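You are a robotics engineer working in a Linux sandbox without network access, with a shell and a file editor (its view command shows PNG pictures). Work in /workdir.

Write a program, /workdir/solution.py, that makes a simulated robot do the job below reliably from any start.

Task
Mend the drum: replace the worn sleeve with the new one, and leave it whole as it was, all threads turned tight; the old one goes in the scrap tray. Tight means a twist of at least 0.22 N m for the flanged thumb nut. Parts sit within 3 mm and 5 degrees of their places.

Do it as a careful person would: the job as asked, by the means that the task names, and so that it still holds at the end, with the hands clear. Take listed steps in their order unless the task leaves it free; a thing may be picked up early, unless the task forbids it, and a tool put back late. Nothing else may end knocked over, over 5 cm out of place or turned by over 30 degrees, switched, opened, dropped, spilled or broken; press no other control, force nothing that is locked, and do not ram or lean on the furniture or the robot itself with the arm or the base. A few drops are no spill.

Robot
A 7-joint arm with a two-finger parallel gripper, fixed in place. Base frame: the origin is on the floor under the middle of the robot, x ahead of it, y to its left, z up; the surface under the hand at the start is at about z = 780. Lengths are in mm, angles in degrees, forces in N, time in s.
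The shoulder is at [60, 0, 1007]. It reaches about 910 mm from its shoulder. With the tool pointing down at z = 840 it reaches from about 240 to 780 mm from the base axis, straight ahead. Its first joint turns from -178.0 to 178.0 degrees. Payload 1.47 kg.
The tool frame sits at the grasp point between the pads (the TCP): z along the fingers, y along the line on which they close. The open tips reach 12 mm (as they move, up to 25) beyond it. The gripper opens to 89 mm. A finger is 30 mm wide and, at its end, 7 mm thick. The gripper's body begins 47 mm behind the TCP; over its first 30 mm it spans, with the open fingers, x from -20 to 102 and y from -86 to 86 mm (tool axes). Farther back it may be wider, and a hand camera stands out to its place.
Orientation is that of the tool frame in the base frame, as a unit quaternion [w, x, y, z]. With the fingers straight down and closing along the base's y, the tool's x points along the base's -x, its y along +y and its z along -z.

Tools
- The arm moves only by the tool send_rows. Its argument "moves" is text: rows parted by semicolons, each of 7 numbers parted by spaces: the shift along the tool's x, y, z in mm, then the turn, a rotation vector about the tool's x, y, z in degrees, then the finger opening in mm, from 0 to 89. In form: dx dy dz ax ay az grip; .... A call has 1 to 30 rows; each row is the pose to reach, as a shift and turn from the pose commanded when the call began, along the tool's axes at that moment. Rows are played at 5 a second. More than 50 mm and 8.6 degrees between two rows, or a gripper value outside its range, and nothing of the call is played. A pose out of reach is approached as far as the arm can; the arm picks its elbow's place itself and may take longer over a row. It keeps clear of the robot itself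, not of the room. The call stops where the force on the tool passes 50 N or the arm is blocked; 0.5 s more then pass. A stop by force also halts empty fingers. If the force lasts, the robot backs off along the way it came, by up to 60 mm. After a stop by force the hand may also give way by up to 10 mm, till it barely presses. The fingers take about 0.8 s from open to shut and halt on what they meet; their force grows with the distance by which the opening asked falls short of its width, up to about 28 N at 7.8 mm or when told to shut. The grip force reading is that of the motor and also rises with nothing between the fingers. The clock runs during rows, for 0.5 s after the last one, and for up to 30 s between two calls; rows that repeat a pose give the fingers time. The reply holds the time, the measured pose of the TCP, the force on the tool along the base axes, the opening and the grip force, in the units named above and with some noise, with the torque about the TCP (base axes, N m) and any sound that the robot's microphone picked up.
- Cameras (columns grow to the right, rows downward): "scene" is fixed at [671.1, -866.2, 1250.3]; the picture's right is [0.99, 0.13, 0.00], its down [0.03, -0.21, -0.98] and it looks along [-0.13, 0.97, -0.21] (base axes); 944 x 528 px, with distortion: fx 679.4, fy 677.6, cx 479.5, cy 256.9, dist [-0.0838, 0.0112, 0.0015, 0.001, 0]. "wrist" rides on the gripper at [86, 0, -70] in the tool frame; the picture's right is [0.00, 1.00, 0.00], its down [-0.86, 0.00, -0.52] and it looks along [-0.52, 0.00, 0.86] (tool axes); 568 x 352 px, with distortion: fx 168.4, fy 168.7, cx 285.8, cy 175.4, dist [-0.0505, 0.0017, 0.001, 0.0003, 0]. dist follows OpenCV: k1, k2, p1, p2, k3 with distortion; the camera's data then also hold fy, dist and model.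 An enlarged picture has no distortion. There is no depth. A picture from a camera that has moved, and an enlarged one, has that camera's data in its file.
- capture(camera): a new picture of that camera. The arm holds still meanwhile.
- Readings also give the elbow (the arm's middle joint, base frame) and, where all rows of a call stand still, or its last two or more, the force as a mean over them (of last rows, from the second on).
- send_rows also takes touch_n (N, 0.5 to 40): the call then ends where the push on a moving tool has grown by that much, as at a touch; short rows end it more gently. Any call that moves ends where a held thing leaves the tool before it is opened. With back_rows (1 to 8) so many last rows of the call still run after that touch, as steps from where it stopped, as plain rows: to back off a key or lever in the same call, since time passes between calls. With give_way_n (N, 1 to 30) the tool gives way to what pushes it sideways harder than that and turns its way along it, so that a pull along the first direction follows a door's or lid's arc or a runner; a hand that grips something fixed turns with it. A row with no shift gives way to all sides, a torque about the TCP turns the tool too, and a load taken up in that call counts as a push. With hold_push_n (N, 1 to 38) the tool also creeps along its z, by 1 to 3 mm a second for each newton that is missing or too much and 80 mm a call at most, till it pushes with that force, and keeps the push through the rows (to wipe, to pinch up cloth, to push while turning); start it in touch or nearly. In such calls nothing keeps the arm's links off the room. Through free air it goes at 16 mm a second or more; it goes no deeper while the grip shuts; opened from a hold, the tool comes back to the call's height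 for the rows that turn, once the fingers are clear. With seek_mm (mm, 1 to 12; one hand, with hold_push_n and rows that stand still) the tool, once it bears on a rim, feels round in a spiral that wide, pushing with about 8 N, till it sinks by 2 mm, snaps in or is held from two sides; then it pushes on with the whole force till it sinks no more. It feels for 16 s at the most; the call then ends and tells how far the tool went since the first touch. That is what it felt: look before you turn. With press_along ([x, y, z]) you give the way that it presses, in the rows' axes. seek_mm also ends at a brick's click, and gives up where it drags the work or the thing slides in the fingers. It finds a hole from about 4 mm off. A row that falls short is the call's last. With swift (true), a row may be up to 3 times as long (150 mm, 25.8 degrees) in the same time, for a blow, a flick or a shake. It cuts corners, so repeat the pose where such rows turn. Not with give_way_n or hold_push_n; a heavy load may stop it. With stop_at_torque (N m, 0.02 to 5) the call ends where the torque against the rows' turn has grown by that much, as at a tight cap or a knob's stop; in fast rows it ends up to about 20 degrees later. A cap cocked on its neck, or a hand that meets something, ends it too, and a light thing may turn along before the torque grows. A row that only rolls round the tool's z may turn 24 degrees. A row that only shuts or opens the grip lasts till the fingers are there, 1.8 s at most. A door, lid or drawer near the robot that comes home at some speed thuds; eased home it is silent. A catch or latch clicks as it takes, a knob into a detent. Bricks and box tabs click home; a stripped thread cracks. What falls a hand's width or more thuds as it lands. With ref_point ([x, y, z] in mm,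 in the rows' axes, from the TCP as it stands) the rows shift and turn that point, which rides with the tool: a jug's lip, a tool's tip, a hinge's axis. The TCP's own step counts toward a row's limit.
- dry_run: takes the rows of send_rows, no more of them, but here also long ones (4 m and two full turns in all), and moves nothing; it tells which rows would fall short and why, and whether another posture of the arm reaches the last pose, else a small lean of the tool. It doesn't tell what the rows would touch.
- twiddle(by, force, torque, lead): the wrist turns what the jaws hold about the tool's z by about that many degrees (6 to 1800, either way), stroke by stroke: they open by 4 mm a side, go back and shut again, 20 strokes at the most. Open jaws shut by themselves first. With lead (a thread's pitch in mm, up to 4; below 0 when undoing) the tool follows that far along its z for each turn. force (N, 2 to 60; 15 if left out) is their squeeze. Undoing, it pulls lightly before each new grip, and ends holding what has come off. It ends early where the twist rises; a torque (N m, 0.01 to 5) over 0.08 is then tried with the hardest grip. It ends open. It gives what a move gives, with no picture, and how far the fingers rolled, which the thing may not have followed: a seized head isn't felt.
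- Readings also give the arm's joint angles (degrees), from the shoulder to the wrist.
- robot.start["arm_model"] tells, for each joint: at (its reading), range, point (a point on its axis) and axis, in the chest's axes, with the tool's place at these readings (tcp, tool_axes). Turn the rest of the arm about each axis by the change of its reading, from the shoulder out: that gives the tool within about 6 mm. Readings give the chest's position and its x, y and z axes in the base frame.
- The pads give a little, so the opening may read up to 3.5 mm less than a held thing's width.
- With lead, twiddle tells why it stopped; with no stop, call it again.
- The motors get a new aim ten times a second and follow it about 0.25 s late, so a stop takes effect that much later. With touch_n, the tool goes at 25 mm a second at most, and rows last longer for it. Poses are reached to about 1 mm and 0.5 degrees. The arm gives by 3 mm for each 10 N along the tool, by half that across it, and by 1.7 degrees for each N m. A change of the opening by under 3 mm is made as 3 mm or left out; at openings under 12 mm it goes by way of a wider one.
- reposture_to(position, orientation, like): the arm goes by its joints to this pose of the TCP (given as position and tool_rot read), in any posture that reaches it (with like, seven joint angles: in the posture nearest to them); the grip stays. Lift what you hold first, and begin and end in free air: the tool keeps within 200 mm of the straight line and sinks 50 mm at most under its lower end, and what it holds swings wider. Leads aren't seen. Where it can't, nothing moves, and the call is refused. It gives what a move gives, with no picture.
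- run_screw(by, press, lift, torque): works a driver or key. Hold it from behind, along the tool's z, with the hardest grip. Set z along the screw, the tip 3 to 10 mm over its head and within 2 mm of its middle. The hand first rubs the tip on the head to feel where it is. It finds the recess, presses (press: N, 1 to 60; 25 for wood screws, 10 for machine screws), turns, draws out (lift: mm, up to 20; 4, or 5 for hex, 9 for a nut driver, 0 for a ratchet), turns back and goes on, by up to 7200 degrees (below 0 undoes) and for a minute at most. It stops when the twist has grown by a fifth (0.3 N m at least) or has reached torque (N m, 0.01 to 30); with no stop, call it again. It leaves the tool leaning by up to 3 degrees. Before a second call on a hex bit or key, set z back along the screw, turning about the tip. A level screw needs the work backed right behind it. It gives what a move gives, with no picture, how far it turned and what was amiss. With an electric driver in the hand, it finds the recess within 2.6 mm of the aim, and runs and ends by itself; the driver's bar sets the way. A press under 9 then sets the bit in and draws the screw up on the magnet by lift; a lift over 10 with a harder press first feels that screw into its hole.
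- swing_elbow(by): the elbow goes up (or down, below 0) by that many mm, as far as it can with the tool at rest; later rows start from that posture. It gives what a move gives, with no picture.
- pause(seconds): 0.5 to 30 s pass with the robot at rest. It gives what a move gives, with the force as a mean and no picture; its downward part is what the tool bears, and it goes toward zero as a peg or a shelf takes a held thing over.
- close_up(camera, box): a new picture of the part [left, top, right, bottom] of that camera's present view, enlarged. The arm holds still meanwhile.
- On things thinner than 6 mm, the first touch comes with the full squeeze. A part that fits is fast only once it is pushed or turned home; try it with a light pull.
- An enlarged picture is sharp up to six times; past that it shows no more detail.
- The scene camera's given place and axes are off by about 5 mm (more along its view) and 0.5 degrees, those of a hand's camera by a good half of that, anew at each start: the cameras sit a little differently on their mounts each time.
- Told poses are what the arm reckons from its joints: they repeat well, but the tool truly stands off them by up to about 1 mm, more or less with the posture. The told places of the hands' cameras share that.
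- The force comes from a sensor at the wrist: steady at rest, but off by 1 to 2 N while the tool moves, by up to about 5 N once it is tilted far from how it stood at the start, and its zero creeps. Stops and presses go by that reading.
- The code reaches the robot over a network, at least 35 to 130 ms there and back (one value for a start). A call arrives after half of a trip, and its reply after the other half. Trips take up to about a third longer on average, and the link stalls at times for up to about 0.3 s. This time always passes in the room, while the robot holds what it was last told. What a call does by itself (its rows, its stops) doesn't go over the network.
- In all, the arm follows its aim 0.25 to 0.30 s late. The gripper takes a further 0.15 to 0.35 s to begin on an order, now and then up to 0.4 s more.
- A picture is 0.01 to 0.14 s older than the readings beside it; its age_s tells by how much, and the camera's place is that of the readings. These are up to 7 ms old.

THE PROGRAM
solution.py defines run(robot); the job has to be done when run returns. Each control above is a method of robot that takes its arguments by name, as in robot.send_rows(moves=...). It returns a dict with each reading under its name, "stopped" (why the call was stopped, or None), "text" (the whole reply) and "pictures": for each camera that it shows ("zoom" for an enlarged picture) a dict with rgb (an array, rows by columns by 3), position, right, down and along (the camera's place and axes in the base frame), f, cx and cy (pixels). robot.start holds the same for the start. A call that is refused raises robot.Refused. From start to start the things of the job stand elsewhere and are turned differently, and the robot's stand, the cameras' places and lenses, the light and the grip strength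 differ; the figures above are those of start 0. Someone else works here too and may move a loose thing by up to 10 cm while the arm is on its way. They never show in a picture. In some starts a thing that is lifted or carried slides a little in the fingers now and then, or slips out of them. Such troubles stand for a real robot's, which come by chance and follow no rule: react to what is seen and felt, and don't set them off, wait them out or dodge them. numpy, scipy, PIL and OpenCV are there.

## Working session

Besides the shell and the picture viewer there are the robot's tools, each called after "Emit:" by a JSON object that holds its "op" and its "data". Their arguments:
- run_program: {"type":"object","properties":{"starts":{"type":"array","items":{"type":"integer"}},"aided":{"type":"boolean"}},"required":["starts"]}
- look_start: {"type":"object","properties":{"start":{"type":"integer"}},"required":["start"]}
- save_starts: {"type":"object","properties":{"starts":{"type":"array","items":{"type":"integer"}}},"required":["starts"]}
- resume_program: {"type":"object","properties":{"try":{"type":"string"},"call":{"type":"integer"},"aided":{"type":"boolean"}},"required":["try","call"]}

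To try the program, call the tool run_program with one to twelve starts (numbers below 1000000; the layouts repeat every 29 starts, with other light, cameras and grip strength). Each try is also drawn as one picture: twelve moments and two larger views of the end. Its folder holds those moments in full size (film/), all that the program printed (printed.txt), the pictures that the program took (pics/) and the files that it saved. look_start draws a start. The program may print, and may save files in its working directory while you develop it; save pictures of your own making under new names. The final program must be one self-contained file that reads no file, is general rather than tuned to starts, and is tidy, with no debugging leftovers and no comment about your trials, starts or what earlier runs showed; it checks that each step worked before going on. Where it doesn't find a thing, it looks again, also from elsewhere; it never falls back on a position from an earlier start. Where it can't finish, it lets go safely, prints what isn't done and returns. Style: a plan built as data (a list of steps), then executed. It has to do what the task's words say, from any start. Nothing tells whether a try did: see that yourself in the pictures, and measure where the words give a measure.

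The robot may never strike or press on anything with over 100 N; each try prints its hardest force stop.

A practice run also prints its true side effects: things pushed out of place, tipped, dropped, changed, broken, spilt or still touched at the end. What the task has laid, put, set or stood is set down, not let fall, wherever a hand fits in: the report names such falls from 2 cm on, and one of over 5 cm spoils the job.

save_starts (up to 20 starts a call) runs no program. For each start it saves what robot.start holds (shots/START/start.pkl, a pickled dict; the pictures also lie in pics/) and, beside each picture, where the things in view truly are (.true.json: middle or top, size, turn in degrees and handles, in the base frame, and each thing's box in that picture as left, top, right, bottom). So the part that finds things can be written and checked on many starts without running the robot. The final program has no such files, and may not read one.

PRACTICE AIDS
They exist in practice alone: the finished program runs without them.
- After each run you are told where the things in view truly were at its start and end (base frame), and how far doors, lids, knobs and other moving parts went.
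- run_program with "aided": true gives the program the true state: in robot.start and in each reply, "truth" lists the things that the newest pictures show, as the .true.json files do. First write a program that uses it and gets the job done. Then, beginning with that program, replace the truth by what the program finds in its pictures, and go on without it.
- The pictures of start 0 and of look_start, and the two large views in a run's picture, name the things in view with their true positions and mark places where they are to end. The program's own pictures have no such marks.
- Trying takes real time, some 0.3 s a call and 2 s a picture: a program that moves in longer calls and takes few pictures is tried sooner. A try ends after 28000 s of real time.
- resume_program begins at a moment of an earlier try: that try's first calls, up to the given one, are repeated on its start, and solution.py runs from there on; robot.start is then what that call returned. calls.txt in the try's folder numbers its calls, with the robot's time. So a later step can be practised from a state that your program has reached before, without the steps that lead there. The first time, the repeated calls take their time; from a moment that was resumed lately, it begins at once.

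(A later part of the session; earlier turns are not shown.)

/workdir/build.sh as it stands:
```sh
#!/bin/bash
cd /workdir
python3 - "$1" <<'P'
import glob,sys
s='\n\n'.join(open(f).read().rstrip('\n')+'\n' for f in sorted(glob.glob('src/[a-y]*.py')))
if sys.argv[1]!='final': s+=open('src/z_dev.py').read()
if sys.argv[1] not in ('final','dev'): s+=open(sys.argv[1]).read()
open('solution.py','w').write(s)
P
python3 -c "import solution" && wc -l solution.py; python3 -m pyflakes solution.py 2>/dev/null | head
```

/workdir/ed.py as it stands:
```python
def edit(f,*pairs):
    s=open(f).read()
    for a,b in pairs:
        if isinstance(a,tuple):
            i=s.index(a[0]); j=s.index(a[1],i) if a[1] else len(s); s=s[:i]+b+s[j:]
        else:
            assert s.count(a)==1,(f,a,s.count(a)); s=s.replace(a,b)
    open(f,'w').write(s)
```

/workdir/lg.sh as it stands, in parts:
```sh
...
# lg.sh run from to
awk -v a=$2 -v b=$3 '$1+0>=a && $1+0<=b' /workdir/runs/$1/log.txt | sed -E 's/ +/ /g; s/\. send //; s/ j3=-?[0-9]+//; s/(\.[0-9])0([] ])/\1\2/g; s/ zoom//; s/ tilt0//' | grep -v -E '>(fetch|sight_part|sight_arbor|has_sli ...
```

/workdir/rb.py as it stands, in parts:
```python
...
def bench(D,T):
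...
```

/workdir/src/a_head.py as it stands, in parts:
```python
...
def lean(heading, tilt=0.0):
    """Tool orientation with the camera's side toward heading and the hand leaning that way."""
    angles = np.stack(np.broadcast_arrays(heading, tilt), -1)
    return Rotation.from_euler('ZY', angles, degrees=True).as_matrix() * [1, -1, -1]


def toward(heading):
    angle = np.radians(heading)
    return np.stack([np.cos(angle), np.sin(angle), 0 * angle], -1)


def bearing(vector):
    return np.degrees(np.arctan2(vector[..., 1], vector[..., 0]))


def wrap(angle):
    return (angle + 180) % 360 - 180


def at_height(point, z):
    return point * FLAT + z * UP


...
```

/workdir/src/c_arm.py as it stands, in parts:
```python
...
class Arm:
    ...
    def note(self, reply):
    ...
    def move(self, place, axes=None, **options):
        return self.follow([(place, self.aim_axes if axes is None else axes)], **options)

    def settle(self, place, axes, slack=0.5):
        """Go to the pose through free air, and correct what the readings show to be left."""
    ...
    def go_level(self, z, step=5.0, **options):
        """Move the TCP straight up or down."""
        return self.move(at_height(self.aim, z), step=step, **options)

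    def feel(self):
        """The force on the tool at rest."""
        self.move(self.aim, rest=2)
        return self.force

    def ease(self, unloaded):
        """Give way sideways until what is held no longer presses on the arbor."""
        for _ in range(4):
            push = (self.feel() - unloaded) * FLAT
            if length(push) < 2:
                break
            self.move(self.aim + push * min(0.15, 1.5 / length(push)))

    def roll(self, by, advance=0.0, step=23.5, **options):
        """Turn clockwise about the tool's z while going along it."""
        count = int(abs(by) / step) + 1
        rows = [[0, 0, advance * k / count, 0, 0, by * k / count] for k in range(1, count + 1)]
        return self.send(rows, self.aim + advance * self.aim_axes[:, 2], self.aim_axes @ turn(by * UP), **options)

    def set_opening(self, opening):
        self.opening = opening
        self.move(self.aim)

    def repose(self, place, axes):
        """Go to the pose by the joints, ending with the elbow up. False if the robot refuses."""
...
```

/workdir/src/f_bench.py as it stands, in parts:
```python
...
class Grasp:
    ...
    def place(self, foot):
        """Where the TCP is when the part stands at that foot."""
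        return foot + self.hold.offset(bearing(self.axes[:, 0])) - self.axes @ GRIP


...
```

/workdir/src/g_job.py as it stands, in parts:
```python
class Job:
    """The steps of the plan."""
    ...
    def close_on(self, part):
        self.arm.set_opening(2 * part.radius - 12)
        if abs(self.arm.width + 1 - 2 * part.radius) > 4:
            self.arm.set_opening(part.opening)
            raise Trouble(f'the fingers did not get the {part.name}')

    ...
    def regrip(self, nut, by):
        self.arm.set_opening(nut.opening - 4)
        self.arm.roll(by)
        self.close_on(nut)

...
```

```bash
cd /workdir && cat > x1.py <<'E'

def run(robot):
    job = Job(robot); arm = job.arm; nut = job.bench.parts['nut']
    c = np.array([t['centre'] for t in robot.start['truth'] if t['name'] == 'arbor block'][0]); h = bearing(c - job.shoulder)
    arm.repose(at_height(c, 1060), lean(h + 60)); arm.opening = nut.opening
    arm.settle(at_height(c, 1000), lean(h + 60)); arm.go_level(961); arm.settle(at_height(c, 961), lean(h + 60))
    un = arm.force; job.close_on(nut); arm.ease(un)
    def T(n=5):
        o = [arm.torque[2]]
        for _ in range(n - 1): arm.move(arm.aim); o.append(arm.torque[2])
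        return np.array(o)
    def sweep(by, n, lim):
        o = []
        for k in range(n):
            arm.roll(by, step=3); t = T(); o.append('%.1f:%d±%d' % (wrap(h + 60 - bearing(arm.axes[:, 0])), 100 * t.mean(), 100 * t.std()))
            if abs(t.mean()) > lim: break
        print(*o, 'Fz%.1f w%.1f' % (arm.feel()[2], arm.width))
    arm.set_opening(0); arm.go_level(arm.aim[2] - 3)
    sweep(-2, 8, 9); sweep(-6, 4, 9); sweep(6, 3, 0.2); sweep(2, 20, 0.4); sweep(-2, 8, 9); sweep(3, 16, 0.9)
    arm.go_level(arm.aim[2] + 3); arm.set_opening(60); arm.go_level(1040)
    r = robot.send_rows(moves='0 0 0 0 0 0 60;0 0 0 0 0 0 60;0 0 0 0 0 0 60'); print(r['text'][:420])
    d = toward(h) @ arm.axes
    r = robot.send_rows(moves=';'.join('%f %f %f 0 0 0 60' % tuple(d * 40 * k) for k in range(1, 12))); print(r['stopped'], r['text'][:420], list(r))
E
./build.sh x1.py
```

```text
1354 solution.py
```

Emit:
{"op": "run_program", "data": {"starts": [11,2], "aided": true}}

```text
start 11: the program ran to its end; ended at 287 s after 319 calls; force stops 0; side effects: none; picture: runs/012_start11/film.png
truly, at the start (base frame, mm): arbor block middle [700.0, 72.0, 867.0], turned 3.0 degrees; new sleeve middle [788.0, 95.0, 796.0], turned -7.0 degrees; spacer ring middle [700.0, 72.0, 848.0], turned 3.0 degrees; blue sleeve middle [700.0, 72.0, 870.0], turned 3.0 degrees; spacer ring middle [700.0, 72.0, 892.0], turned 3.0 degrees; yellow sleeve middle [700.0, 72.0, 914.0], turned 3.0 degrees; flanged thumb nut middle [700.0, 72.0, 940.0], turned 3.0 degrees; worn sleeve middle [700.0, 72.0, 826.0], turned 3.0 degrees; scrap top [391.0, -8.0, 784.0], turned -19.0 degrees; wooden holder middle [610.0, -90.0, 859.0], turned 0.0 degrees; scrap tray middle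 [391.0, -8.0, 797.0], turned -19.0 degrees
truly, at the end (base frame, mm): arbor block middle [700.0, 72.0, 867.0], turned 4.0 degrees; new sleeve middle [788.0, 95.0, 796.0], turned -7.0 degrees; spacer ring middle [700.0, 72.0, 848.0], turned 3.0 degrees; blue sleeve middle [700.0, 72.0, 870.0], turned 3.0 degrees; spacer ring middle [700.0, 72.0, 892.0], turned 3.0 degrees; yellow sleeve middle [700.0, 72.0, 914.0], turned 3.0 degrees; flanged thumb nut middle [700.0, 72.0, 940.0], turned -52.0 degrees; worn sleeve middle [700.0, 72.0, 826.0], turned 3.0 degrees; scrap top [391.0, -8.0, 784.0], turned -19.0 degrees; wooden holder middle [610.0, -90.0, 859.0], turned 0.0 degrees; leaflet middle [581.0, 255.0, 913.0], turned 2.0 degrees; wooden holder middle [1050.0, -5.0, 859.0], turned 102.0 degrees; wooden holder middle [1063.0, 105.0, 859.0], turned 95.0 degrees; scrap tray middle [391.0, -8.0, 797.0], turned -19.0 degrees; wooden holder middle [1066.0, -111.0, 859.0], turned 97.0 degrees
-1.7:-2±1 -3.8:-1±1 -5.8:-1±3 -7.7:-2±1 -9.6:-2±1 -11.7:-3±1 -13.8:-1±1 -15.5:-2±0 Fz3.6 w31.4
-21.8:-2±1 -27.8:0±2 -33.7:-2±0 -39.6:-2±1 Fz3.7 w31.1
-34.0:0±2 -28.0:2±2 -21.9:3±3 Fz3.9 w31.1
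-19.8:2±2 -18.0:2±0 -15.9:0±2 -13.8:4±0 -11.8:4±1 -9.9:2±2 -7.9:2±1 -5.8:1±1 -4.0:3±1 -1.8:1±1 0.2:3±0 2.0:3±1 4.3:2±1 6.3:3±1 8.1:3±1 10.1:2±0 12.3:1±0 14.3:2±1 16.1:1±1 18.3:3±0 Fz3.7 w31.1
16.1:-1±1 14.1:-2±1 12.4:-2±1 10.4:-2±0 8.3:-2±0 6.2:-2±0 4.2:-2±0 2.2:-3±0 Fz3.7 w31.1
5.3:2±0 8.1:2±0 11.1:2±0 14.1:3±0 16.9:2±0 20.0:3±0 23.1:2±0 25.9:3±0 29.0:3±0 32.1:3±0 35.2:3±0 38.0:3±0 41.2:2±1 44.0:3±0 47.0:3±0 50.1:2±0 Fz3.4 w31.1
clock: 286.2
position: [700.8, 72.1, 1040.3]
tool_rot: [0.0, 0.99, 0.142, 0.0]
ft_force: [0.1, -0.2, -0.2]
mean force: [0.06, -0.22, -0.32]
wrist_torque: [0.04, 0.01, 0.0]
gripper_width: 59.9
finger_force: 0.0
joint angles: [9.2, 40.3, -5.8, 47.6, 3.7, 92.2, -11.3]
elbow: [287.1, 30.9, 1197.1]
joints allow a turn about the tool's z of: [190.0, -170.0]
chest position: [-0.1, 0.0, 1007.0]
chest axes: [[1.0, 0.0, 0.0], 
None clock: 287.4
position: [716.7, 73.6, 1039.5]
tool_rot: [0.0, 0.99, 0.142, -0.001]
ft_force: [0.2, -0.1, 0.0]
wrist_torque: [0.02, 0.02, 0.0]
gripper_width: 59.9
finger_force: 0.2
joint angles: [7.7, 52.2, -4.9, 27.0, 3.9, 101.1, -10.8]
elbow: [322.1, 31.1, 1145.0]
out of reach, approached as far as the arm can: row 1 (row 1: the arm is stretched; short by 24.0 mm and 0.0 degrees)
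joints allow a turn about the tool's  ['stopped', 'text', 'clock', 'position', 'tool_rot', 'ft_force', 'wrist_torque', 'gripper_width', 'finger_force', 'joint angles', 'elbow', 'out of reach, approached as far as the arm can', "joints allow a turn about the tool's z of", 'chest position', 'chest axes', 'truth', 'pictures']

start 2: the program ran to its end; ended at 280 s after 320 calls; force stops 0; side effects: none; picture: runs/012_start2/film.png
truly, at the start (base frame, mm): arbor block middle [448.0, -382.0, 867.0], turned -141.0 degrees; new sleeve middle [261.0, -532.0, 796.0], turned -129.0 degrees; spacer ring middle [448.0, -382.0, 848.0], turned -141.0 degrees; blue sleeve middle [448.0, -382.0, 870.0], turned -141.0 degrees; spacer ring middle [448.0, -382.0, 892.0], turned -141.0 degrees; yellow sleeve middle [448.0, -382.0, 914.0], turned -141.0 degrees; flanged thumb nut middle [448.0, -382.0, 940.0], turned -141.0 degrees; worn sleeve middle [448.0, -382.0, 826.0], turned -141.0 degrees; scrap top [565.0, -274.0, 784.0], turned -133.0 degrees
truly, at the end (base frame, mm): arbor block middle [448.0, -382.0, 867.0], turned -141.0 degrees; new sleeve middle [261.0, -532.0, 796.0], turned -129.0 degrees; spacer ring middle [448.0, -382.0, 848.0], turned -141.0 degrees; blue sleeve middle [448.0, -382.0, 870.0], turned -141.0 degrees; spacer ring middle [448.0, -382.0, 892.0], turned -141.0 degrees; yellow sleeve middle [448.0, -381.0, 914.0], turned -141.0 degrees; flanged thumb nut middle [448.0, -382.0, 940.0], turned 168.0 degrees; worn sleeve middle [448.0, -382.0, 826.0], turned -141.0 degrees; scrap top [565.0, -274.0, 784.0], turned -133.0 degrees; leaflet middle [562.0, -534.0, 913.0], turned -135.0 degrees; long plinth middle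 [756.0, -586.0, 860.0], turned -116.0 degrees; scrap tray middle [565.0, -274.0, 797.0], turned -133.0 degrees; long plinth middle [753.0, -589.0, 828.0], turned -118.0 degrees; wooden holder middle [283.0, -297.0, 859.0], turned -135.0 degrees; long plinth middle [750.0, -592.0, 796.0], turned -117.0 degrees; base block middle [776.0, -740.0, 892.0], turned -109.0 degrees
-2.0:-1±2 -4.0:-1±2 -5.9:0±2 -8.1:0±2 -10.0:0±2 -12.1:-3±1 -14.1:-1±2 -16.0:-2±1 Fz4.7 w31.2
-21.9:-1±1 -28.0:0±2 -33.9:-1±2 -39.7:-2±1 Fz4.5 w31.2
-34.0:0±1 -28.3:1±1 -22.0:0±2 Fz4.6 w31.2
-20.1:0±2 -18.0:1±2 -16.1:1±1 -14.1:1±1 -12.1:-1±2 -10.0:0±3 -8.0:0±2 -5.9:0±2 -4.0:2±0 -2.2:1±1 0.0:1±1 2.0:0±2 4.0:2±1 5.9:1±1 8.1:0±2 10.1:2±1 12.0:-2±1 14.1:1±2 16.0:2±1 18.1:-1±1 Fz4.6 w31.2
16.1:1±2 14.1:-1±2 12.1:0±2 10.2:-1±2 8.1:-1±2 5.9:-2±1 4.0:-1±1 2.0:-2±0 Fz5.0 w31.2
4.8:0±1 8.0:0±1 11.0:2±1 14.2:1±1 17.1:1±2 20.1:0±2 22.8:0±2 26.0:0±2 29.0:1±1 31.9:-1±2 34.9:0±2 37.7:1±2 41.1:0±2 44.0:2±2 47.0:-1±2 50.0:0±3 Fz3.3 w31.2
clock: 278.0
position: [447.8, -381.7, 1039.7]
tool_rot: [0.003, 0.955, -0.296, 0.002]
ft_force: [-0.1, -0.3, -0.3]
mean force: [-0.04, -0.28, -0.38]
wrist_torque: [0.05, -0.02, 0.0]
gripper_width: 60.0
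finger_force: 0.1
joint angles: [-36.6, 12.8, -9.1, 89.3, 1.9, 77.7, -11.4]
elbow: [148.2, -75.9, 1281.0]
joints allow a turn about the tool's z of: [190.0, -170.0]
chest position: [0.1, -0.1, 1006.9]
chest axes: [[1.
None clock: 279.9
position: [532.6, -465.7, 1039.0]
tool_rot: [0.003, 0.955, -0.297, 0.002]
ft_force: [-0.1, -0.3, 0.2]
wrist_torque: [0.06, 0.0, 0.01]
gripper_width: 60.0
finger_force: 0.0
joint angles: [-43.6, 54.7, -4.3, 22.5, 3.5, 102.6, -10.8]
elbow: [252.0, -188.8, 1134.1]
out of reach, approached as far as the arm can: row 4 (row 4: the arm is stretched; short by 41.0 mm and 0.0 degrees)
joints allow a turn about t ['stopped', 'text', 'clock', 'position', 'tool_rot', 'ft_force', 'wrist_torque', 'gripper_width', 'finger_force', 'joint angles', 'elbow', 'out of reach, approached as far as the arm can', "joints allow a turn about the tool's z of", 'chest position', 'chest axes', 'truth', 'pictures']
```

```bash
cd /workdir && python3 - <<'E'
from ed import edit
edit('x1.py',(('    def T(n',None),'''    P = dict(hold_push_n=10) if c[1] > 0 else {}
    def T(n=5):
        o = [arm.torque[2]]
        for _ in range(n - 1): arm.move(arm.aim); o.append(arm.torque[2])
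        return np.array(o)
    def sweep(by, n, lim):
        o = []
        for k in range(n):
            arm.roll(by, step=3, **P); t = T(); o.append('%.0f:%d±%d/%.1f' % (wrap(h + 60 - bearing(arm.axes[:, 0])), 100 * t.mean(), 100 * t.std(), arm.width))
            if abs(t.mean()) > lim: break
        print(*o, 'Fz%.1f z%.1f' % (arm.feel()[2], arm.place[2]), [(t['name'][:5], t['yaw']) for t in robot.capture(camera='wrist')['truth'] if t['name'][:5] in ('arbor', 'flang')])
    print(arm.roll(200, 0.5, 10, stop_at_torque=0.12), wrap(h + 60 - bearing(arm.axes[:, 0])), arm.torque)
    job.regrip(nut, -90)
    arm.set_opening(0); arm.go_level(arm.aim[2] - (2 if P else 6))
    sweep(2, 20, 0.4); sweep(-2, 12, 9); sweep(2, 24, 0.8)
    arm.set_opening(60); arm.go_level(1040)
'''))
E
./build.sh x1.py
```

```text
1354 solution.py
```

Emit:
{"op": "run_program", "data": {"starts": [11,2], "aided": true}}

```text
start 11: the program ran to its end; ended at 265 s after 302 calls; force stops 0; side effects: none; picture: runs/013_start11/film.png
truly, at the start (base frame, mm): arbor block middle [700.0, 72.0, 867.0], turned 3.0 degrees; new sleeve middle [788.0, 95.0, 796.0], turned -7.0 degrees; spacer ring middle [700.0, 72.0, 848.0], turned 3.0 degrees; blue sleeve middle [700.0, 72.0, 870.0], turned 3.0 degrees; spacer ring middle [700.0, 72.0, 892.0], turned 3.0 degrees; yellow sleeve middle [700.0, 72.0, 914.0], turned 3.0 degrees; flanged thumb nut middle [700.0, 72.0, 940.0], turned 3.0 degrees; worn sleeve middle [700.0, 72.0, 826.0], turned 3.0 degrees; scrap top [391.0, -8.0, 784.0], turned -19.0 degrees; wooden holder middle [610.0, -90.0, 859.0], turned 0.0 degrees; scrap tray middle [391.0, -8.0, 797.0], turned -19.0 degrees
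truly, at the end (base frame, mm): arbor block middle [701.0, 72.0, 867.0], turned 3.0 degrees; new sleeve middle [788.0, 95.0, 796.0], turned -7.0 degrees; spacer ring middle [701.0, 72.0, 848.0], turned 3.0 degrees; blue sleeve middle [701.0, 72.0, 870.0], turned 3.0 degrees; spacer ring middle [700.0, 72.0, 892.0], turned 3.0 degrees; yellow sleeve middle [700.0, 72.0, 914.0], turned 3.0 degrees; flanged thumb nut middle [701.0, 72.0, 940.0], turned -75.0 degrees; worn sleeve middle [701.0, 72.0, 826.0], turned 3.0 degrees; scrap top [391.0, -8.0, 784.0], turned -19.0 degrees; wooden holder middle [610.0, -90.0, 859.0], turned 0.0 degrees; leaflet middle [581.0, 255.0, 913.0], turned 2.0 degrees; wooden holder middle [1050.0, -5.0, 859.0], turned 102.0 degrees; scrap tray middle [391.0, -8.0, 797.0], turned -19.0 degrees; wooden holder middle [1063.0, 105.0, 859.0], turned 95.0 degrees; wooden holder middle [1066.0, -111.0, 859.0], turned 97.0 degrees
False 9.955972008952727 [-0.08 -0.09 -0.12]
   0.0 #0 >regrip nut -90
-79:0±0/31.1 -77:2±1/31.1 -75:1±1/31.1 -73:1±0/31.1 -71:2±1/31.1 -69:2±1/31.1 -67:2±0/31.1 -65:2±0/31.1 -63:2±1/31.1 -61:2±0/31.1 -59:3±1/31.1 -57:3±0/31.1 -55:2±1/31.1 -53:3±1/31.1 -51:4±0/31.1 -49:2±1/31.1 -47:3±1/31.1 -45:1±1/31.1 -43:3±1/31.1 -41:1±1/31.1 Fz10.8 z960.9 [('arbor', 3.0), ('flang', -50.0)]
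-43:-1±1/31.1 -45:-2±1/31.1 -46:-2±0/31.1 -48:-3±1/31.1 -50:-3±1/31.1 -53:-2±1/31.1 -55:-2±0/31.1 -57:0±0/31.1 -59:-1±1/31.1 -60:-2±0/31.1 -62:-2±1/31.1 -65:-2±1/31.1 Fz9.1 z960.5 [('arbor', 3.0), ('flang', -27.0)]
-63:4±0/31.1 -61:1±1/31.1 -59:3±1/31.1 -57:2±1/31.1 -55:3±0/31.1 -53:1±0/31.1 -51:3±1/31.1 -49:3±1/31.1 -47:3±1/31.1 -45:3±1/31.1 -43:1±1/31.1 -41:2±2/31.1 -39:3±1/31.1 -37:3±0/31.1 -35:3±1/31.1 -33:2±0/31.1 -30:2±1/31.1 -29:1±1/31.1 -27:3±1/31.1 -25:2±2/31.1 -23:1±1/31.1 -21:2±1/31.1 -19:3±1/31.1 -17:1±1/31.1 Fz9.6 z960.0 [('arbor', 3.0), ('flang', -75.0)]

start 2: the program ran to its end; ended at 261 s after 306 calls; force stops 0; side effects: none; picture: runs/013_start2/film.png
truly, at the start (base frame, mm): arbor block middle [448.0, -382.0, 867.0], turned -141.0 degrees; new sleeve middle [261.0, -532.0, 796.0], turned -129.0 degrees; spacer ring middle [448.0, -382.0, 848.0], turned -141.0 degrees; blue sleeve middle [448.0, -382.0, 870.0], turned -141.0 degrees; spacer ring middle [448.0, -382.0, 892.0], turned -141.0 degrees; yellow sleeve middle [448.0, -382.0, 914.0], turned -141.0 degrees; flanged thumb nut middle [448.0, -382.0, 940.0], turned -141.0 degrees; worn sleeve middle [448.0, -382.0, 826.0], turned -141.0 degrees; scrap top [565.0, -274.0, 784.0], turned -133.0 degrees
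truly, at the end (base frame, mm): arbor block middle [449.0, -382.0, 867.0], turned -141.0 degrees; new sleeve middle [261.0, -532.0, 796.0], turned -129.0 degrees; spacer ring middle [449.0, -382.0, 848.0], turned -141.0 degrees; blue sleeve middle [448.0, -382.0, 870.0], turned -141.0 degrees; spacer ring middle [449.0, -382.0, 892.0], turned -141.0 degrees; yellow sleeve middle [449.0, -382.0, 914.0], turned -141.0 degrees; flanged thumb nut middle [449.0, -382.0, 940.0], turned 154.0 degrees; worn sleeve middle [449.0, -382.0, 826.0], turned -141.0 degrees; scrap top [565.0, -274.0, 784.0], turned -133.0 degrees; leaflet middle [562.0, -534.0, 913.0], turned -135.0 degrees; wooden holder middle [283.0, -297.0, 859.0], turned -135.0 degrees; scrap tray middle [565.0, -274.0, 797.0], turned -133.0 degrees; long plinth middle [756.0, -586.0, 860.0], turned -116.0 degrees; long plinth middle [753.0, -589.0, 828.0], turned -118.0 degrees; long plinth middle [750.0, -592.0, 796.0], turned -117.0 degrees
False 0.5147521793304293 [ 0.09  0.02 -0.21]
   0.0 #0 >regrip nut -90
-88:2±0/31.2 -86:1±0/31.2 -84:2±0/31.2 -82:2±1/31.2 -80:1±1/31.2 -78:0±1/31.2 -76:0±1/31.2 -74:1±1/31.2 -72:2±0/31.2 -70:0±2/31.2 -68:0±1/31.2 -66:-1±2/31.2 -64:0±1/31.2 -62:0±2/31.2 -60:0±1/31.2 -58:0±1/31.2 -56:0±1/31.2 -54:0±2/31.2 -52:0±3/31.2 -50:0±1/31.2 Fz6.7 z960.5 [('arbor', -141.0), ('flang', 178.0)]
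-52:-1±2/31.2 -54:0±2/31.2 -56:-2±1/31.2 -58:-1±2/31.2 -60:-1±2/31.2 -62:-2±0/31.2 -64:0±1/31.2 -66:-1±2/31.2 -68:-2±1/31.2 -70:0±2/31.2 -72:0±2/31.2 -74:-1±1/31.2 Fz7.0 z960.5 [('arbor', -141.0), ('flang', -158.0)]
-72:0±2/31.2 -70:0±2/31.2 -68:1±2/31.2 -66:-1±2/31.2 -64:-1±1/31.2 -62:-1±1/31.2 -60:2±0/31.2 -58:0±2/31.2 -56:2±0/31.2 -54:0±2/31.2 -52:2±1/31.2 -50:2±1/31.2 -48:1±1/31.2 -46:2±0/31.2 -44:1±1/31.2 -42:2±0/31.2 -40:2±1/31.2 -38:1±0/31.2 -36:3±0/31.2 -34:1±1/31.2 -32:0±2/31.2 -30:1±1/31.2 -28:1±2/31.2 -26:0±2/31.2 Fz4.9 z960.0 [('arbor', -141.0), ('flang', 154.0)]
```

```bash
cd /workdir && for s in 0 11 12; do sed -n '/>unscrew/,/>take/p;/>screw_down/,/>twist/p' runs/011_start$s/log.txt | grep send | sed -E 's/.*send ([0-9]+).* T([-0-9.]+) w([0-9.]+).*/\1 \2 \3/' | awk '$3<36{printf "%s%s/%s ", ($1>1?"r":"|"), $2*100, $3}'; echo; done; python3 - <<'E'
from ed import edit
edit('x1.py',(("    print(arm.roll(200","    arm.set_opening(0); arm.go_level(arm.aim[2] - (2"),'''    o = []
    for k in range(1, 60):
        arm.roll(10, 10 / 360); t = T(2); o.append('%d,%d' % tuple(100 * t))
        if t.min() > 0.1: break
        if k % 18 == 0: job.regrip(nut, -180); o.append('w%.1f' % arm.width)
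    print(k, *o[:3], *o[-6:], arm.width)
    job.regrip(nut, -37)
'''))
E
./build.sh x1.py
```

```text
r4/31.2 |-2/33.5 r-3/33.5 |-3/32.8 r-1/32.5 |-3/33.2 r3/31.2 |0/33.5 r3/33.5 |-1/32.8 r-4/32.8 |-1/32.8 r2/31.2 |0/33.5 r0/33.5 |0/33.2 r0/32.8 |0/32.8 r0/31.2 r-1/31.2 r0/31.2 r4/31.5 |1/33.5 r4/33.5 |4/32.8 r3/31.2 |1/33.5 r4/33.5 |2/33.2 r1/31.5 |4/34.0 r2/34.0 |-1/32.8 r-1/31.2 |3/34.0 r-14/31.2 
r-2/33.7 |0/31.4 r-3/31.4 |3/33.7 r-2/33.7 |0/32.9 r-3/32.9 |-1/33.3 r1/32.9 |-1/33.7 r1/33.7 |-1/31.4 r-3/31.4 |0/33.7 r0/33.7 |0/32.9 r0/32.9 |0/33.3 r1/33.3 r0/33.3 r0/33.3 r5/33.3 |3/33.7 r5/33.7 |-2/31.8 r2/31.1 |0/33.7 r0/33.7 |4/32.9 r5/32.9 |0/33.3 r3/32.9 |1/34.0 r4/34.0 |2/31.4 r-26/31.4 
r-4/31.4 |3/33.7 r3/33.7 |-3/33.3 r-6/31.1 |0/33.7 r2/33.7 |0/32.9 r-5/31.1 |0/33.7 r2/33.7 |-2/32.9 r1/32.9 |0/32.9 r-2/31.1 |-1/33.7 r0/33.7 |-1/32.9 r-1/31.4 r-1/31.4 r-1/31.4 r3/33.7 |3/32.9 r2/31.1 |-1/34.0 r-2/33.7 |3/32.9 r3/31.1 |0/34.0 r3/33.7 |1/32.9 r1/31.4 |0/34.0 r-1/34.0 |2/32.9 r9/31.8 
1359 solution.py
```

Emit:
{"op": "run_program", "data": {"starts": [11,2], "aided": true}}

```text
start 11: the program ran to its end; ended at 270 s after 308 calls; force stops 0; side effects: none; picture: runs/014_start11/film.png
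truly, at the start (base frame, mm): arbor block middle [700.0, 72.0, 867.0], turned 3.0 degrees; new sleeve middle [788.0, 95.0, 796.0], turned -7.0 degrees; spacer ring middle [700.0, 72.0, 848.0], turned 3.0 degrees; blue sleeve middle [700.0, 72.0, 870.0], turned 3.0 degrees; spacer ring middle [700.0, 72.0, 892.0], turned 3.0 degrees; yellow sleeve middle [700.0, 72.0, 914.0], turned 3.0 degrees; flanged thumb nut middle [700.0, 72.0, 940.0], turned 3.0 degrees; worn sleeve middle [700.0, 72.0, 826.0], turned 3.0 degrees; scrap top [391.0, -8.0, 784.0], turned -19.0 degrees; wooden holder middle [610.0, -90.0, 859.0], turned 0.0 degrees; scrap tray middle [391.0, -8.0, 797.0], turned -19.0 degrees
truly, at the end (base frame, mm): arbor block middle [701.0, 72.0, 867.0], turned 3.0 degrees; new sleeve middle [788.0, 95.0, 796.0], turned -7.0 degrees; spacer ring middle [701.0, 72.0, 848.0], turned 3.0 degrees; blue sleeve middle [701.0, 72.0, 870.0], turned 3.0 degrees; spacer ring middle [701.0, 73.0, 892.0], turned 3.0 degrees; yellow sleeve middle [701.0, 73.0, 914.0], turned 3.0 degrees; flanged thumb nut middle [701.0, 72.0, 940.0], turned -80.0 degrees; worn sleeve middle [701.0, 72.0, 826.0], turned 3.0 degrees; scrap top [391.0, -8.0, 784.0], turned -19.0 degrees; wooden holder middle [610.0, -90.0, 859.0], turned 0.0 degrees; leaflet middle [581.0, 255.0, 913.0], turned 2.0 degrees; wooden holder middle [1050.0, -5.0, 859.0], turned 102.0 degrees; scrap tray middle [391.0, -8.0, 797.0], turned -19.0 degrees; wooden holder middle [1063.0, 105.0, 859.0], turned 95.0 degrees; wooden holder middle [1066.0, -111.0, 859.0], turned 97.0 degrees
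1 50,16 50,16 31.8
   0.0 #0 >regrip nut -37
-25:2±0/33.3 -23:2±0/33.3 -21:2±0/33.3 -19:2±1/33.3 -17:2±1/33.3 -15:2±0/33.3 -13:3±0/33.3 -11:4±0/33.3 -9:4±0/33.3 -7:3±0/33.3 -5:3±0/33.3 -3:3±0/33.3 -1:4±0/32.9 1:4±0/32.9 3:3±0/32.9 5:3±0/32.9 7:4±0/32.9 9:3±1/32.9 11:4±0/32.9 13:3±0/32.9 Fz9.3 z959.3 [('arbor', 3.0), ('flang', -51.0)]
11:-1±2/32.9 9:-1±1/32.9 7:-1±1/32.9 5:-1±1/32.6 3:-1±1/32.6 1:-1±1/32.6 -1:-1±1/32.6 -3:-2±1/32.6 -5:-2±1/32.6 -7:-2±2/32.6 -9:-1±1/32.6 -11:-1±2/32.6 Fz9.3 z959.4 [('arbor', 3.0), ('flang', -30.0)]
-9:4±0/32.6 -7:3±0/32.6 -6:3±0/32.6 -3:3±0/32.6 -2:3±1/32.6 1:3±1/32.6 3:3±2/31.8 5:3±1/31.8 7:3±0/31.8 9:2±1/31.8 10:3±0/31.8 12:0±1/31.8 14:1±1/31.8 17:3±1/31.8 19:2±0/31.8 21:2±1/31.8 23:2±1/31.8 25:2±1/31.8 27:3±0/31.8 29:4±0/31.8 31:3±1/31.8 33:3±0/31.8 35:3±1/31.8 37:2±1/31.8 Fz10.2 z959.2 [('arbor', 3.0), ('flang', -80.0)]

start 2: the program ran to its end; ended at 260 s after 307 calls; force stops 0; side effects: none; picture: runs/014_start2/film.png
truly, at the start (base frame, mm): arbor block middle [448.0, -382.0, 867.0], turned -141.0 degrees; new sleeve middle [261.0, -532.0, 796.0], turned -129.0 degrees; spacer ring middle [448.0, -382.0, 848.0], turned -141.0 degrees; blue sleeve middle [448.0, -382.0, 870.0], turned -141.0 degrees; spacer ring middle [448.0, -382.0, 892.0], turned -141.0 degrees; yellow sleeve middle [448.0, -382.0, 914.0], turned -141.0 degrees; flanged thumb nut middle [448.0, -382.0, 940.0], turned -141.0 degrees; worn sleeve middle [448.0, -382.0, 826.0], turned -141.0 degrees; scrap top [565.0, -274.0, 784.0], turned -133.0 degrees
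truly, at the end (base frame, mm): arbor block middle [448.0, -382.0, 867.0], turned -141.0 degrees; new sleeve middle [261.0, -532.0, 796.0], turned -129.0 degrees; spacer ring middle [448.0, -382.0, 848.0], turned -141.0 degrees; blue sleeve middle [448.0, -382.0, 870.0], turned -141.0 degrees; spacer ring middle [448.0, -382.0, 892.0], turned -141.0 degrees; yellow sleeve middle [448.0, -382.0, 914.0], turned -141.0 degrees; flanged thumb nut middle [448.0, -382.0, 940.0], turned 136.0 degrees; worn sleeve middle [448.0, -382.0, 826.0], turned -141.0 degrees; scrap top [565.0, -274.0, 784.0], turned -133.0 degrees; leaflet middle [562.0, -534.0, 913.0], turned -135.0 degrees; wooden holder middle [283.0, -297.0, 859.0], turned -135.0 degrees; scrap tray middle [565.0, -274.0, 797.0], turned -133.0 degrees; long plinth middle [756.0, -586.0, 860.0], turned -116.0 degrees; long plinth middle [753.0, -589.0, 828.0], turned -118.0 degrees; long plinth middle [750.0, -592.0, 796.0], turned -117.0 degrees
1 44,31 44,31 31.5
   0.0 #0 >regrip nut -37
-25:2±0/32.7 -23:3±0/32.7 -21:0±2/31.2 -19:-1±3/31.2 -17:0±2/31.2 -15:-1±2/31.2 -13:0±3/31.2 -11:2±1/31.2 -9:1±1/31.2 -7:0±2/31.2 -5:1±1/31.2 -3:2±0/31.2 -1:0±2/31.2 1:0±1/31.2 3:0±2/31.2 5:1±2/31.2 7:1±2/31.2 9:-1±2/31.2 11:3±0/31.2 13:0±2/31.2 Fz6.4 z959.4 [('arbor', -141.0), ('flang', 160.0)]
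11:-3±2/31.2 9:-2±0/31.2 7:-2±1/31.2 5:-2±1/31.2 3:0±2/31.2 1:0±2/31.2 -1:-1±1/31.2 -3:-1±3/31.2 -5:-1±1/31.2 -7:0±2/31.2 -9:-1±2/31.2 -11:0±1/31.2 Fz6.7 z959.5 [('arbor', -141.0), ('flang', -176.0)]
-9:2±0/31.2 -7:1±2/31.2 -5:0±2/31.2 -3:-2±1/31.2 -1:1±1/31.2 1:0±3/31.2 3:0±2/31.2 5:-1±2/31.2 7:-1±2/31.2 9:0±0/31.2 11:2±1/31.2 13:2±1/31.2 15:1±1/31.2 17:0±1/31.2 19:1±2/31.2 21:0±2/31.2 23:0±2/31.2 25:2±1/31.2 27:0±2/31.2 29:0±2/31.2 31:0±2/31.2 33:0±2/31.2 35:2±2/31.2 37:1±2/31.2 Fz6.1 z959.5 [('arbor', -141.0), ('flang', 136.0)]
```

```bash
cd /workdir && python3 - <<'E'
from ed import edit
edit('x1.py',(('    P = dict',None),'''    note = arm.note
    def note2(r):
        note(r)
        for k in r:
            if 'sound' in k or 'heard' in k: print('SOUND', r[k])
    arm.note = note2
    def T(n=5):
        o = [arm.torque[2]]
        for _ in range(n - 1): arm.move(arm.aim); o.append(arm.torque[2])
        return np.array(o)
    def yaws():
        t = {t['name'][:5]: t for t in robot.capture(camera='wrist')['truth']}
        return '(b%d n%d %s)' % (wrap(y0 - t['arbor']['yaw']), wrap(t['arbor']['yaw'] - t['flang']['yaw']), t['flang']['foot_top_z'][0])
    y0 = [t['yaw'] for t in robot.start['truth'] if t['name'] == 'arbor block'][0]
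    def sweep(by, n, lim):
        o = []
        for k in range(n):
            arm.roll(by, step=3); t = T(); o.append('%.0f:%d±%d' % (wrap(h + 60 - bearing(arm.axes[:, 0])), 100 * t.mean(), 100 * t.std()))
            if k % 4 == 3: o.append('F%.1f z%.1f' % (arm.force[2], arm.place[2]) + yaws())
            if abs(t.mean()) > lim: break
        print(*o, 'w%.1f' % arm.width)
    print((100 * T(8)).round(), un)
    if c[0] == 700: sweep(2, 24, 0.9); sweep(-2, 12, 9)
    elif c[0] == 448: sweep(-2, 8, 9); sweep(2, 20, 0.35); sweep(-2, 8, 9); sweep(2, 20, 0.5)
    else:
        for k in range(6): arm.go_level(arm.aim[2] - 1); print(arm.place[2], arm.feel()[2], (100 * T(5)).round())
        arm.go_level(arm.aim[2] + 6); sweep(3, 8, 0.3); sweep(20, 8, 0.3); arm.set_opening(46); arm.roll(-300); arm.set_opening(22); sweep(20, 15, 0.3)
    arm.set_opening(60); arm.go_level(1040)
'''))
E
./build.sh x1.py
```

```text
1366 solution.py
```

Emit:
{"op": "run_program", "data": {"starts": [11,2,0], "aided": true}}

```text
start 11: the program ran to its end; ended at 182 s after 209 calls; force stops 0; side effects: none; picture: runs/015_start11/film.png
truly, at the start (base frame, mm): arbor block middle [700.0, 72.0, 867.0], turned 3.0 degrees; new sleeve middle [788.0, 95.0, 796.0], turned -7.0 degrees; spacer ring middle [700.0, 72.0, 848.0], turned 3.0 degrees; blue sleeve middle [700.0, 72.0, 870.0], turned 3.0 degrees; spacer ring middle [700.0, 72.0, 892.0], turned 3.0 degrees; yellow sleeve middle [700.0, 72.0, 914.0], turned 3.0 degrees; flanged thumb nut middle [700.0, 72.0, 940.0], turned 3.0 degrees; worn sleeve middle [700.0, 72.0, 826.0], turned 3.0 degrees; scrap top [391.0, -8.0, 784.0], turned -19.0 degrees; wooden holder middle [610.0, -90.0, 859.0],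 turned 0.0 degrees; scrap tray middle [391.0, -8.0, 797.0], turned -19.0 degrees
truly, at the end (base frame, mm): arbor block middle [700.0, 72.0, 867.0], turned 4.0 degrees; new sleeve middle [788.0, 95.0, 796.0], turned -7.0 degrees; spacer ring middle [700.0, 72.0, 848.0], turned 3.0 degrees; blue sleeve middle [700.0, 72.0, 870.0], turned 3.0 degrees; spacer ring middle [700.0, 72.0, 892.0], turned 3.0 degrees; yellow sleeve middle [700.0, 72.0, 914.0], turned 3.0 degrees; flanged thumb nut middle [700.0, 72.0, 940.0], turned -28.0 degrees; worn sleeve middle [700.0, 72.0, 826.0], turned 3.0 degrees; wooden holder middle [610.0, -90.0, 859.0], turned 0.0 degrees; leaflet middle [581.0, 255.0, 913.0], turned 2.0 degrees; wooden holder middle [1050.0, -5.0, 859.0], turned 102.0 degrees; wooden holder middle [1063.0, 105.0, 859.0], turned 95.0 degrees; scrap tray middle [391.0, -8.0, 797.0], turned -19.0 degrees; wooden holder middle [1066.0, -111.0, 859.0], turned 97.0 degrees
[ 7. 15. 18. 16.  8. 14. 14. 23.] [-0.21 -0.16 -0.01]
1:15±5 3:14±5 5:18±5 7:24±3 F0.3 z960.7(b0 n9 930.0) 10:23±11 11:4±1 14:4±0 16:3±2 F-3.7 z960.8(b0 n18 930.0) 18:4±0 20:4±2 22:5±2 24:7±1 F-3.7 z960.8(b0 n27 930.0) 26:6±3 28:5±2 30:4±1 32:8±1 F-3.8 z960.7(b0 n36 930.0) 34:4±1 36:7±2 38:8±3 40:10±2 F-3.5 z960.7(b0 n44 930.0) 42:9±3 44:11±3 46:12±4 48:10±4 F-3.7 z960.8(b0 n52 930.0) w31.1
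46:-9±4 44:-19±6 43:-47±14 41:-39±13 F-1.0 z960.7(b0 n47 930.0) 38:-14±4 36:-11±0 34:-11±0 32:-11±2 F-3.6 z960.6(b0 n40 930.0) 30:-10±0 28:-10±1 26:-8±0 24:-5±1 F-3.7 z960.6(b-1 n32 930.0) w31.8

start 2: the program ran to its end; ended at 259 s after 315 calls; force stops 0; side effects: none; picture: runs/015_start2/film.png
truly, at the start (base frame, mm): arbor block middle [448.0, -382.0, 867.0], turned -141.0 degrees; new sleeve middle [261.0, -532.0, 796.0], turned -129.0 degrees; spacer ring middle [448.0, -382.0, 848.0], turned -141.0 degrees; blue sleeve middle [448.0, -382.0, 870.0], turned -141.0 degrees; spacer ring middle [448.0, -382.0, 892.0], turned -141.0 degrees; yellow sleeve middle [448.0, -382.0, 914.0], turned -141.0 degrees; flanged thumb nut middle [448.0, -382.0, 940.0], turned -141.0 degrees; worn sleeve middle [448.0, -382.0, 826.0], turned -141.0 degrees; scrap top [565.0, -274.0, 784.0], turned -133.0 degrees
truly, at the end (base frame, mm): arbor block middle [448.0, -382.0, 867.0], turned -141.0 degrees; new sleeve middle [261.0, -532.0, 796.0], turned -129.0 degrees; spacer ring middle [448.0, -382.0, 848.0], turned -141.0 degrees; blue sleeve middle [448.0, -382.0, 870.0], turned -141.0 degrees; spacer ring middle [448.0, -382.0, 892.0], turned -141.0 degrees; yellow sleeve middle [447.0, -382.0, 914.0], turned -141.0 degrees; flanged thumb nut middle [448.0, -382.0, 940.0], turned 170.0 degrees; worn sleeve middle [448.0, -382.0, 826.0], turned -141.0 degrees; scrap top [565.0, -274.0, 784.0], turned -133.0 degrees; leaflet middle [562.0, -534.0, 913.0], turned -135.0 degrees; wooden holder middle [283.0, -297.0, 859.0], turned -135.0 degrees; scrap tray middle [565.0, -274.0, 797.0], turned -133.0 degrees; long plinth middle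 [756.0, -586.0, 860.0], turned -116.0 degrees; long plinth middle [753.0, -589.0, 828.0], turned -118.0 degrees; long plinth middle [750.0, -592.0, 796.0], turned -117.0 degrees
[-7.  3. 13. 15. 13. 10.  9.  9.] [-0.17 -0.09 -0.09]
-2:-5±10 -4:-2±1 -6:-15±2 -8:-11±2 F-4.8 z960.7(b0 n-6 930.0) -10:-12±3 -12:-13±1 -14:-10±2 -16:-10±2 F-4.8 z960.7(b0 n-14 930.0) w31.2
-14:2±0 -12:1±0 -10:-1±1 -8:0±1 F-4.7 z960.7(b0 n-6 930.0) -6:0±1 -4:-1±1 -2:0±1 0:1±1 F-4.9 z960.6(b0 n1 930.0) 2:1±2 4:2±0 6:2±2 8:2±1 F-5.0 z960.5(b0 n9 930.0) 10:1±1 12:2±1 14:2±1 16:1±1 F-4.8 z960.5(b0 n17 930.0) 18:1±2 20:2±1 22:2±1 24:3±1 F-4.8 z960.5(b0 n25 930.0) w31.2
22:-1±2 20:-2±1 18:-1±2 16:-1±1 F-4.7 z960.5(b0 n17 930.0) 14:-1±1 12:-2±0 11:-1±1 8:-1±1 F-4.7 z960.6(b0 n9 930.0) w31.2
10:1±1 12:1±1 14:3±2 16:3±1 F-5.0 z960.6(b0 n17 930.0) 18:1±2 20:1±1 22:3±1 24:3±2 F-4.8 z960.5(b0 n25 930.0) 26:3±2 28:3±1 30:1±2 32:1±0 F-5.0 z960.5(b0 n33 930.0) 34:2±4 36:4±3 38:3±2 40:1±3 F-4.8 z960.5(b0 n41 930.0) 42:2±0 44:0±2 46:0±1 48:3±1 F-4.8 z960.5(b0 n49 930.0) w31.2

start 0: the program ran to its end; ended at 150 s after 153 calls; force stops 0; side effects: none; picture: runs/015_start0/film.png
truly, at the start (base frame, mm): arbor block middle [596.0, 297.0, 867.0], turned -47.0 degrees; new sleeve middle [718.0, 167.0, 796.0], turned -43.0 degrees; spacer ring middle [596.0, 297.0, 848.0], turned -47.0 degrees; blue sleeve middle [596.0, 297.0, 870.0], turned -47.0 degrees; spacer ring middle [596.0, 297.0, 892.0], turned -47.0 degrees; yellow sleeve middle [596.0, 297.0, 914.0], turned -47.0 degrees; flanged thumb nut middle [596.0, 297.0, 940.0], turned -47.0 degrees; worn sleeve middle [596.0, 297.0, 826.0], turned -47.0 degrees; scrap top [452.0, 398.0, 784.0], turned -63.0 degrees
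truly, at the end (base frame, mm): arbor block middle [596.0, 297.0, 867.0], turned -47.0 degrees; new sleeve middle [718.0, 167.0, 796.0], turned -43.0 degrees; spacer ring middle [596.0, 297.0, 848.0], turned -47.0 degrees; blue sleeve middle [596.0, 297.0, 870.0], turned -47.0 degrees; spacer ring middle [596.0, 297.0, 892.0], turned -47.0 degrees; yellow sleeve middle [596.0, 297.0, 914.0], turned -48.0 degrees; flanged thumb nut middle [596.0, 297.0, 940.0], turned -143.0 degrees; worn sleeve middle [596.0, 297.0, 826.0], turned -47.0 degrees; scrap top [452.0, 398.0, 784.0], turned -63.0 degrees; wooden holder middle [509.0, 141.0, 859.0], turned -45.0 degrees; leaflet middle [768.0, 391.0, 913.0], turned -43.0 degrees; scrap tray middle [452.0, 398.0, 797.0], turned -63.0 degrees
[-8.  7. -8.  6. -4. -4.  6. -4.] [-0.11 -0.01 -0.14]
961.6 2.17 [3. 1. 1. 2. 2.]
961.6 4.12 [2. 1. 2. 0. 2.]
961.6 5.45 [1. 4. 2. 2. 2.]
961.6 6.75 [2. 2. 1. 3. 1.]
961.6 8.09 [1. 2. 2. 0. 2.]
961.5 9.37 [3. 2. 2. 2. 3.]
3:3±6 6:13±3 9:9±2 12:1±2 F-2.2 z960.3(b0 n3 930.0) 15:2±2 18:1±3 21:0±3 24:2±1 F-3.0 z960.2(b0 n14 930.0) w33.5
44:1±3 64:5±1 84:7±2 104:10±12 F-3.1 z960.4(b0 n80 930.0) 123:39±8 w32.0
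-130:24±1 -109:-14±3 -90:29±1 -70:-4±3 F0.1 z960.4(b0 n96 930.0) -50:38±6 w33.2
```

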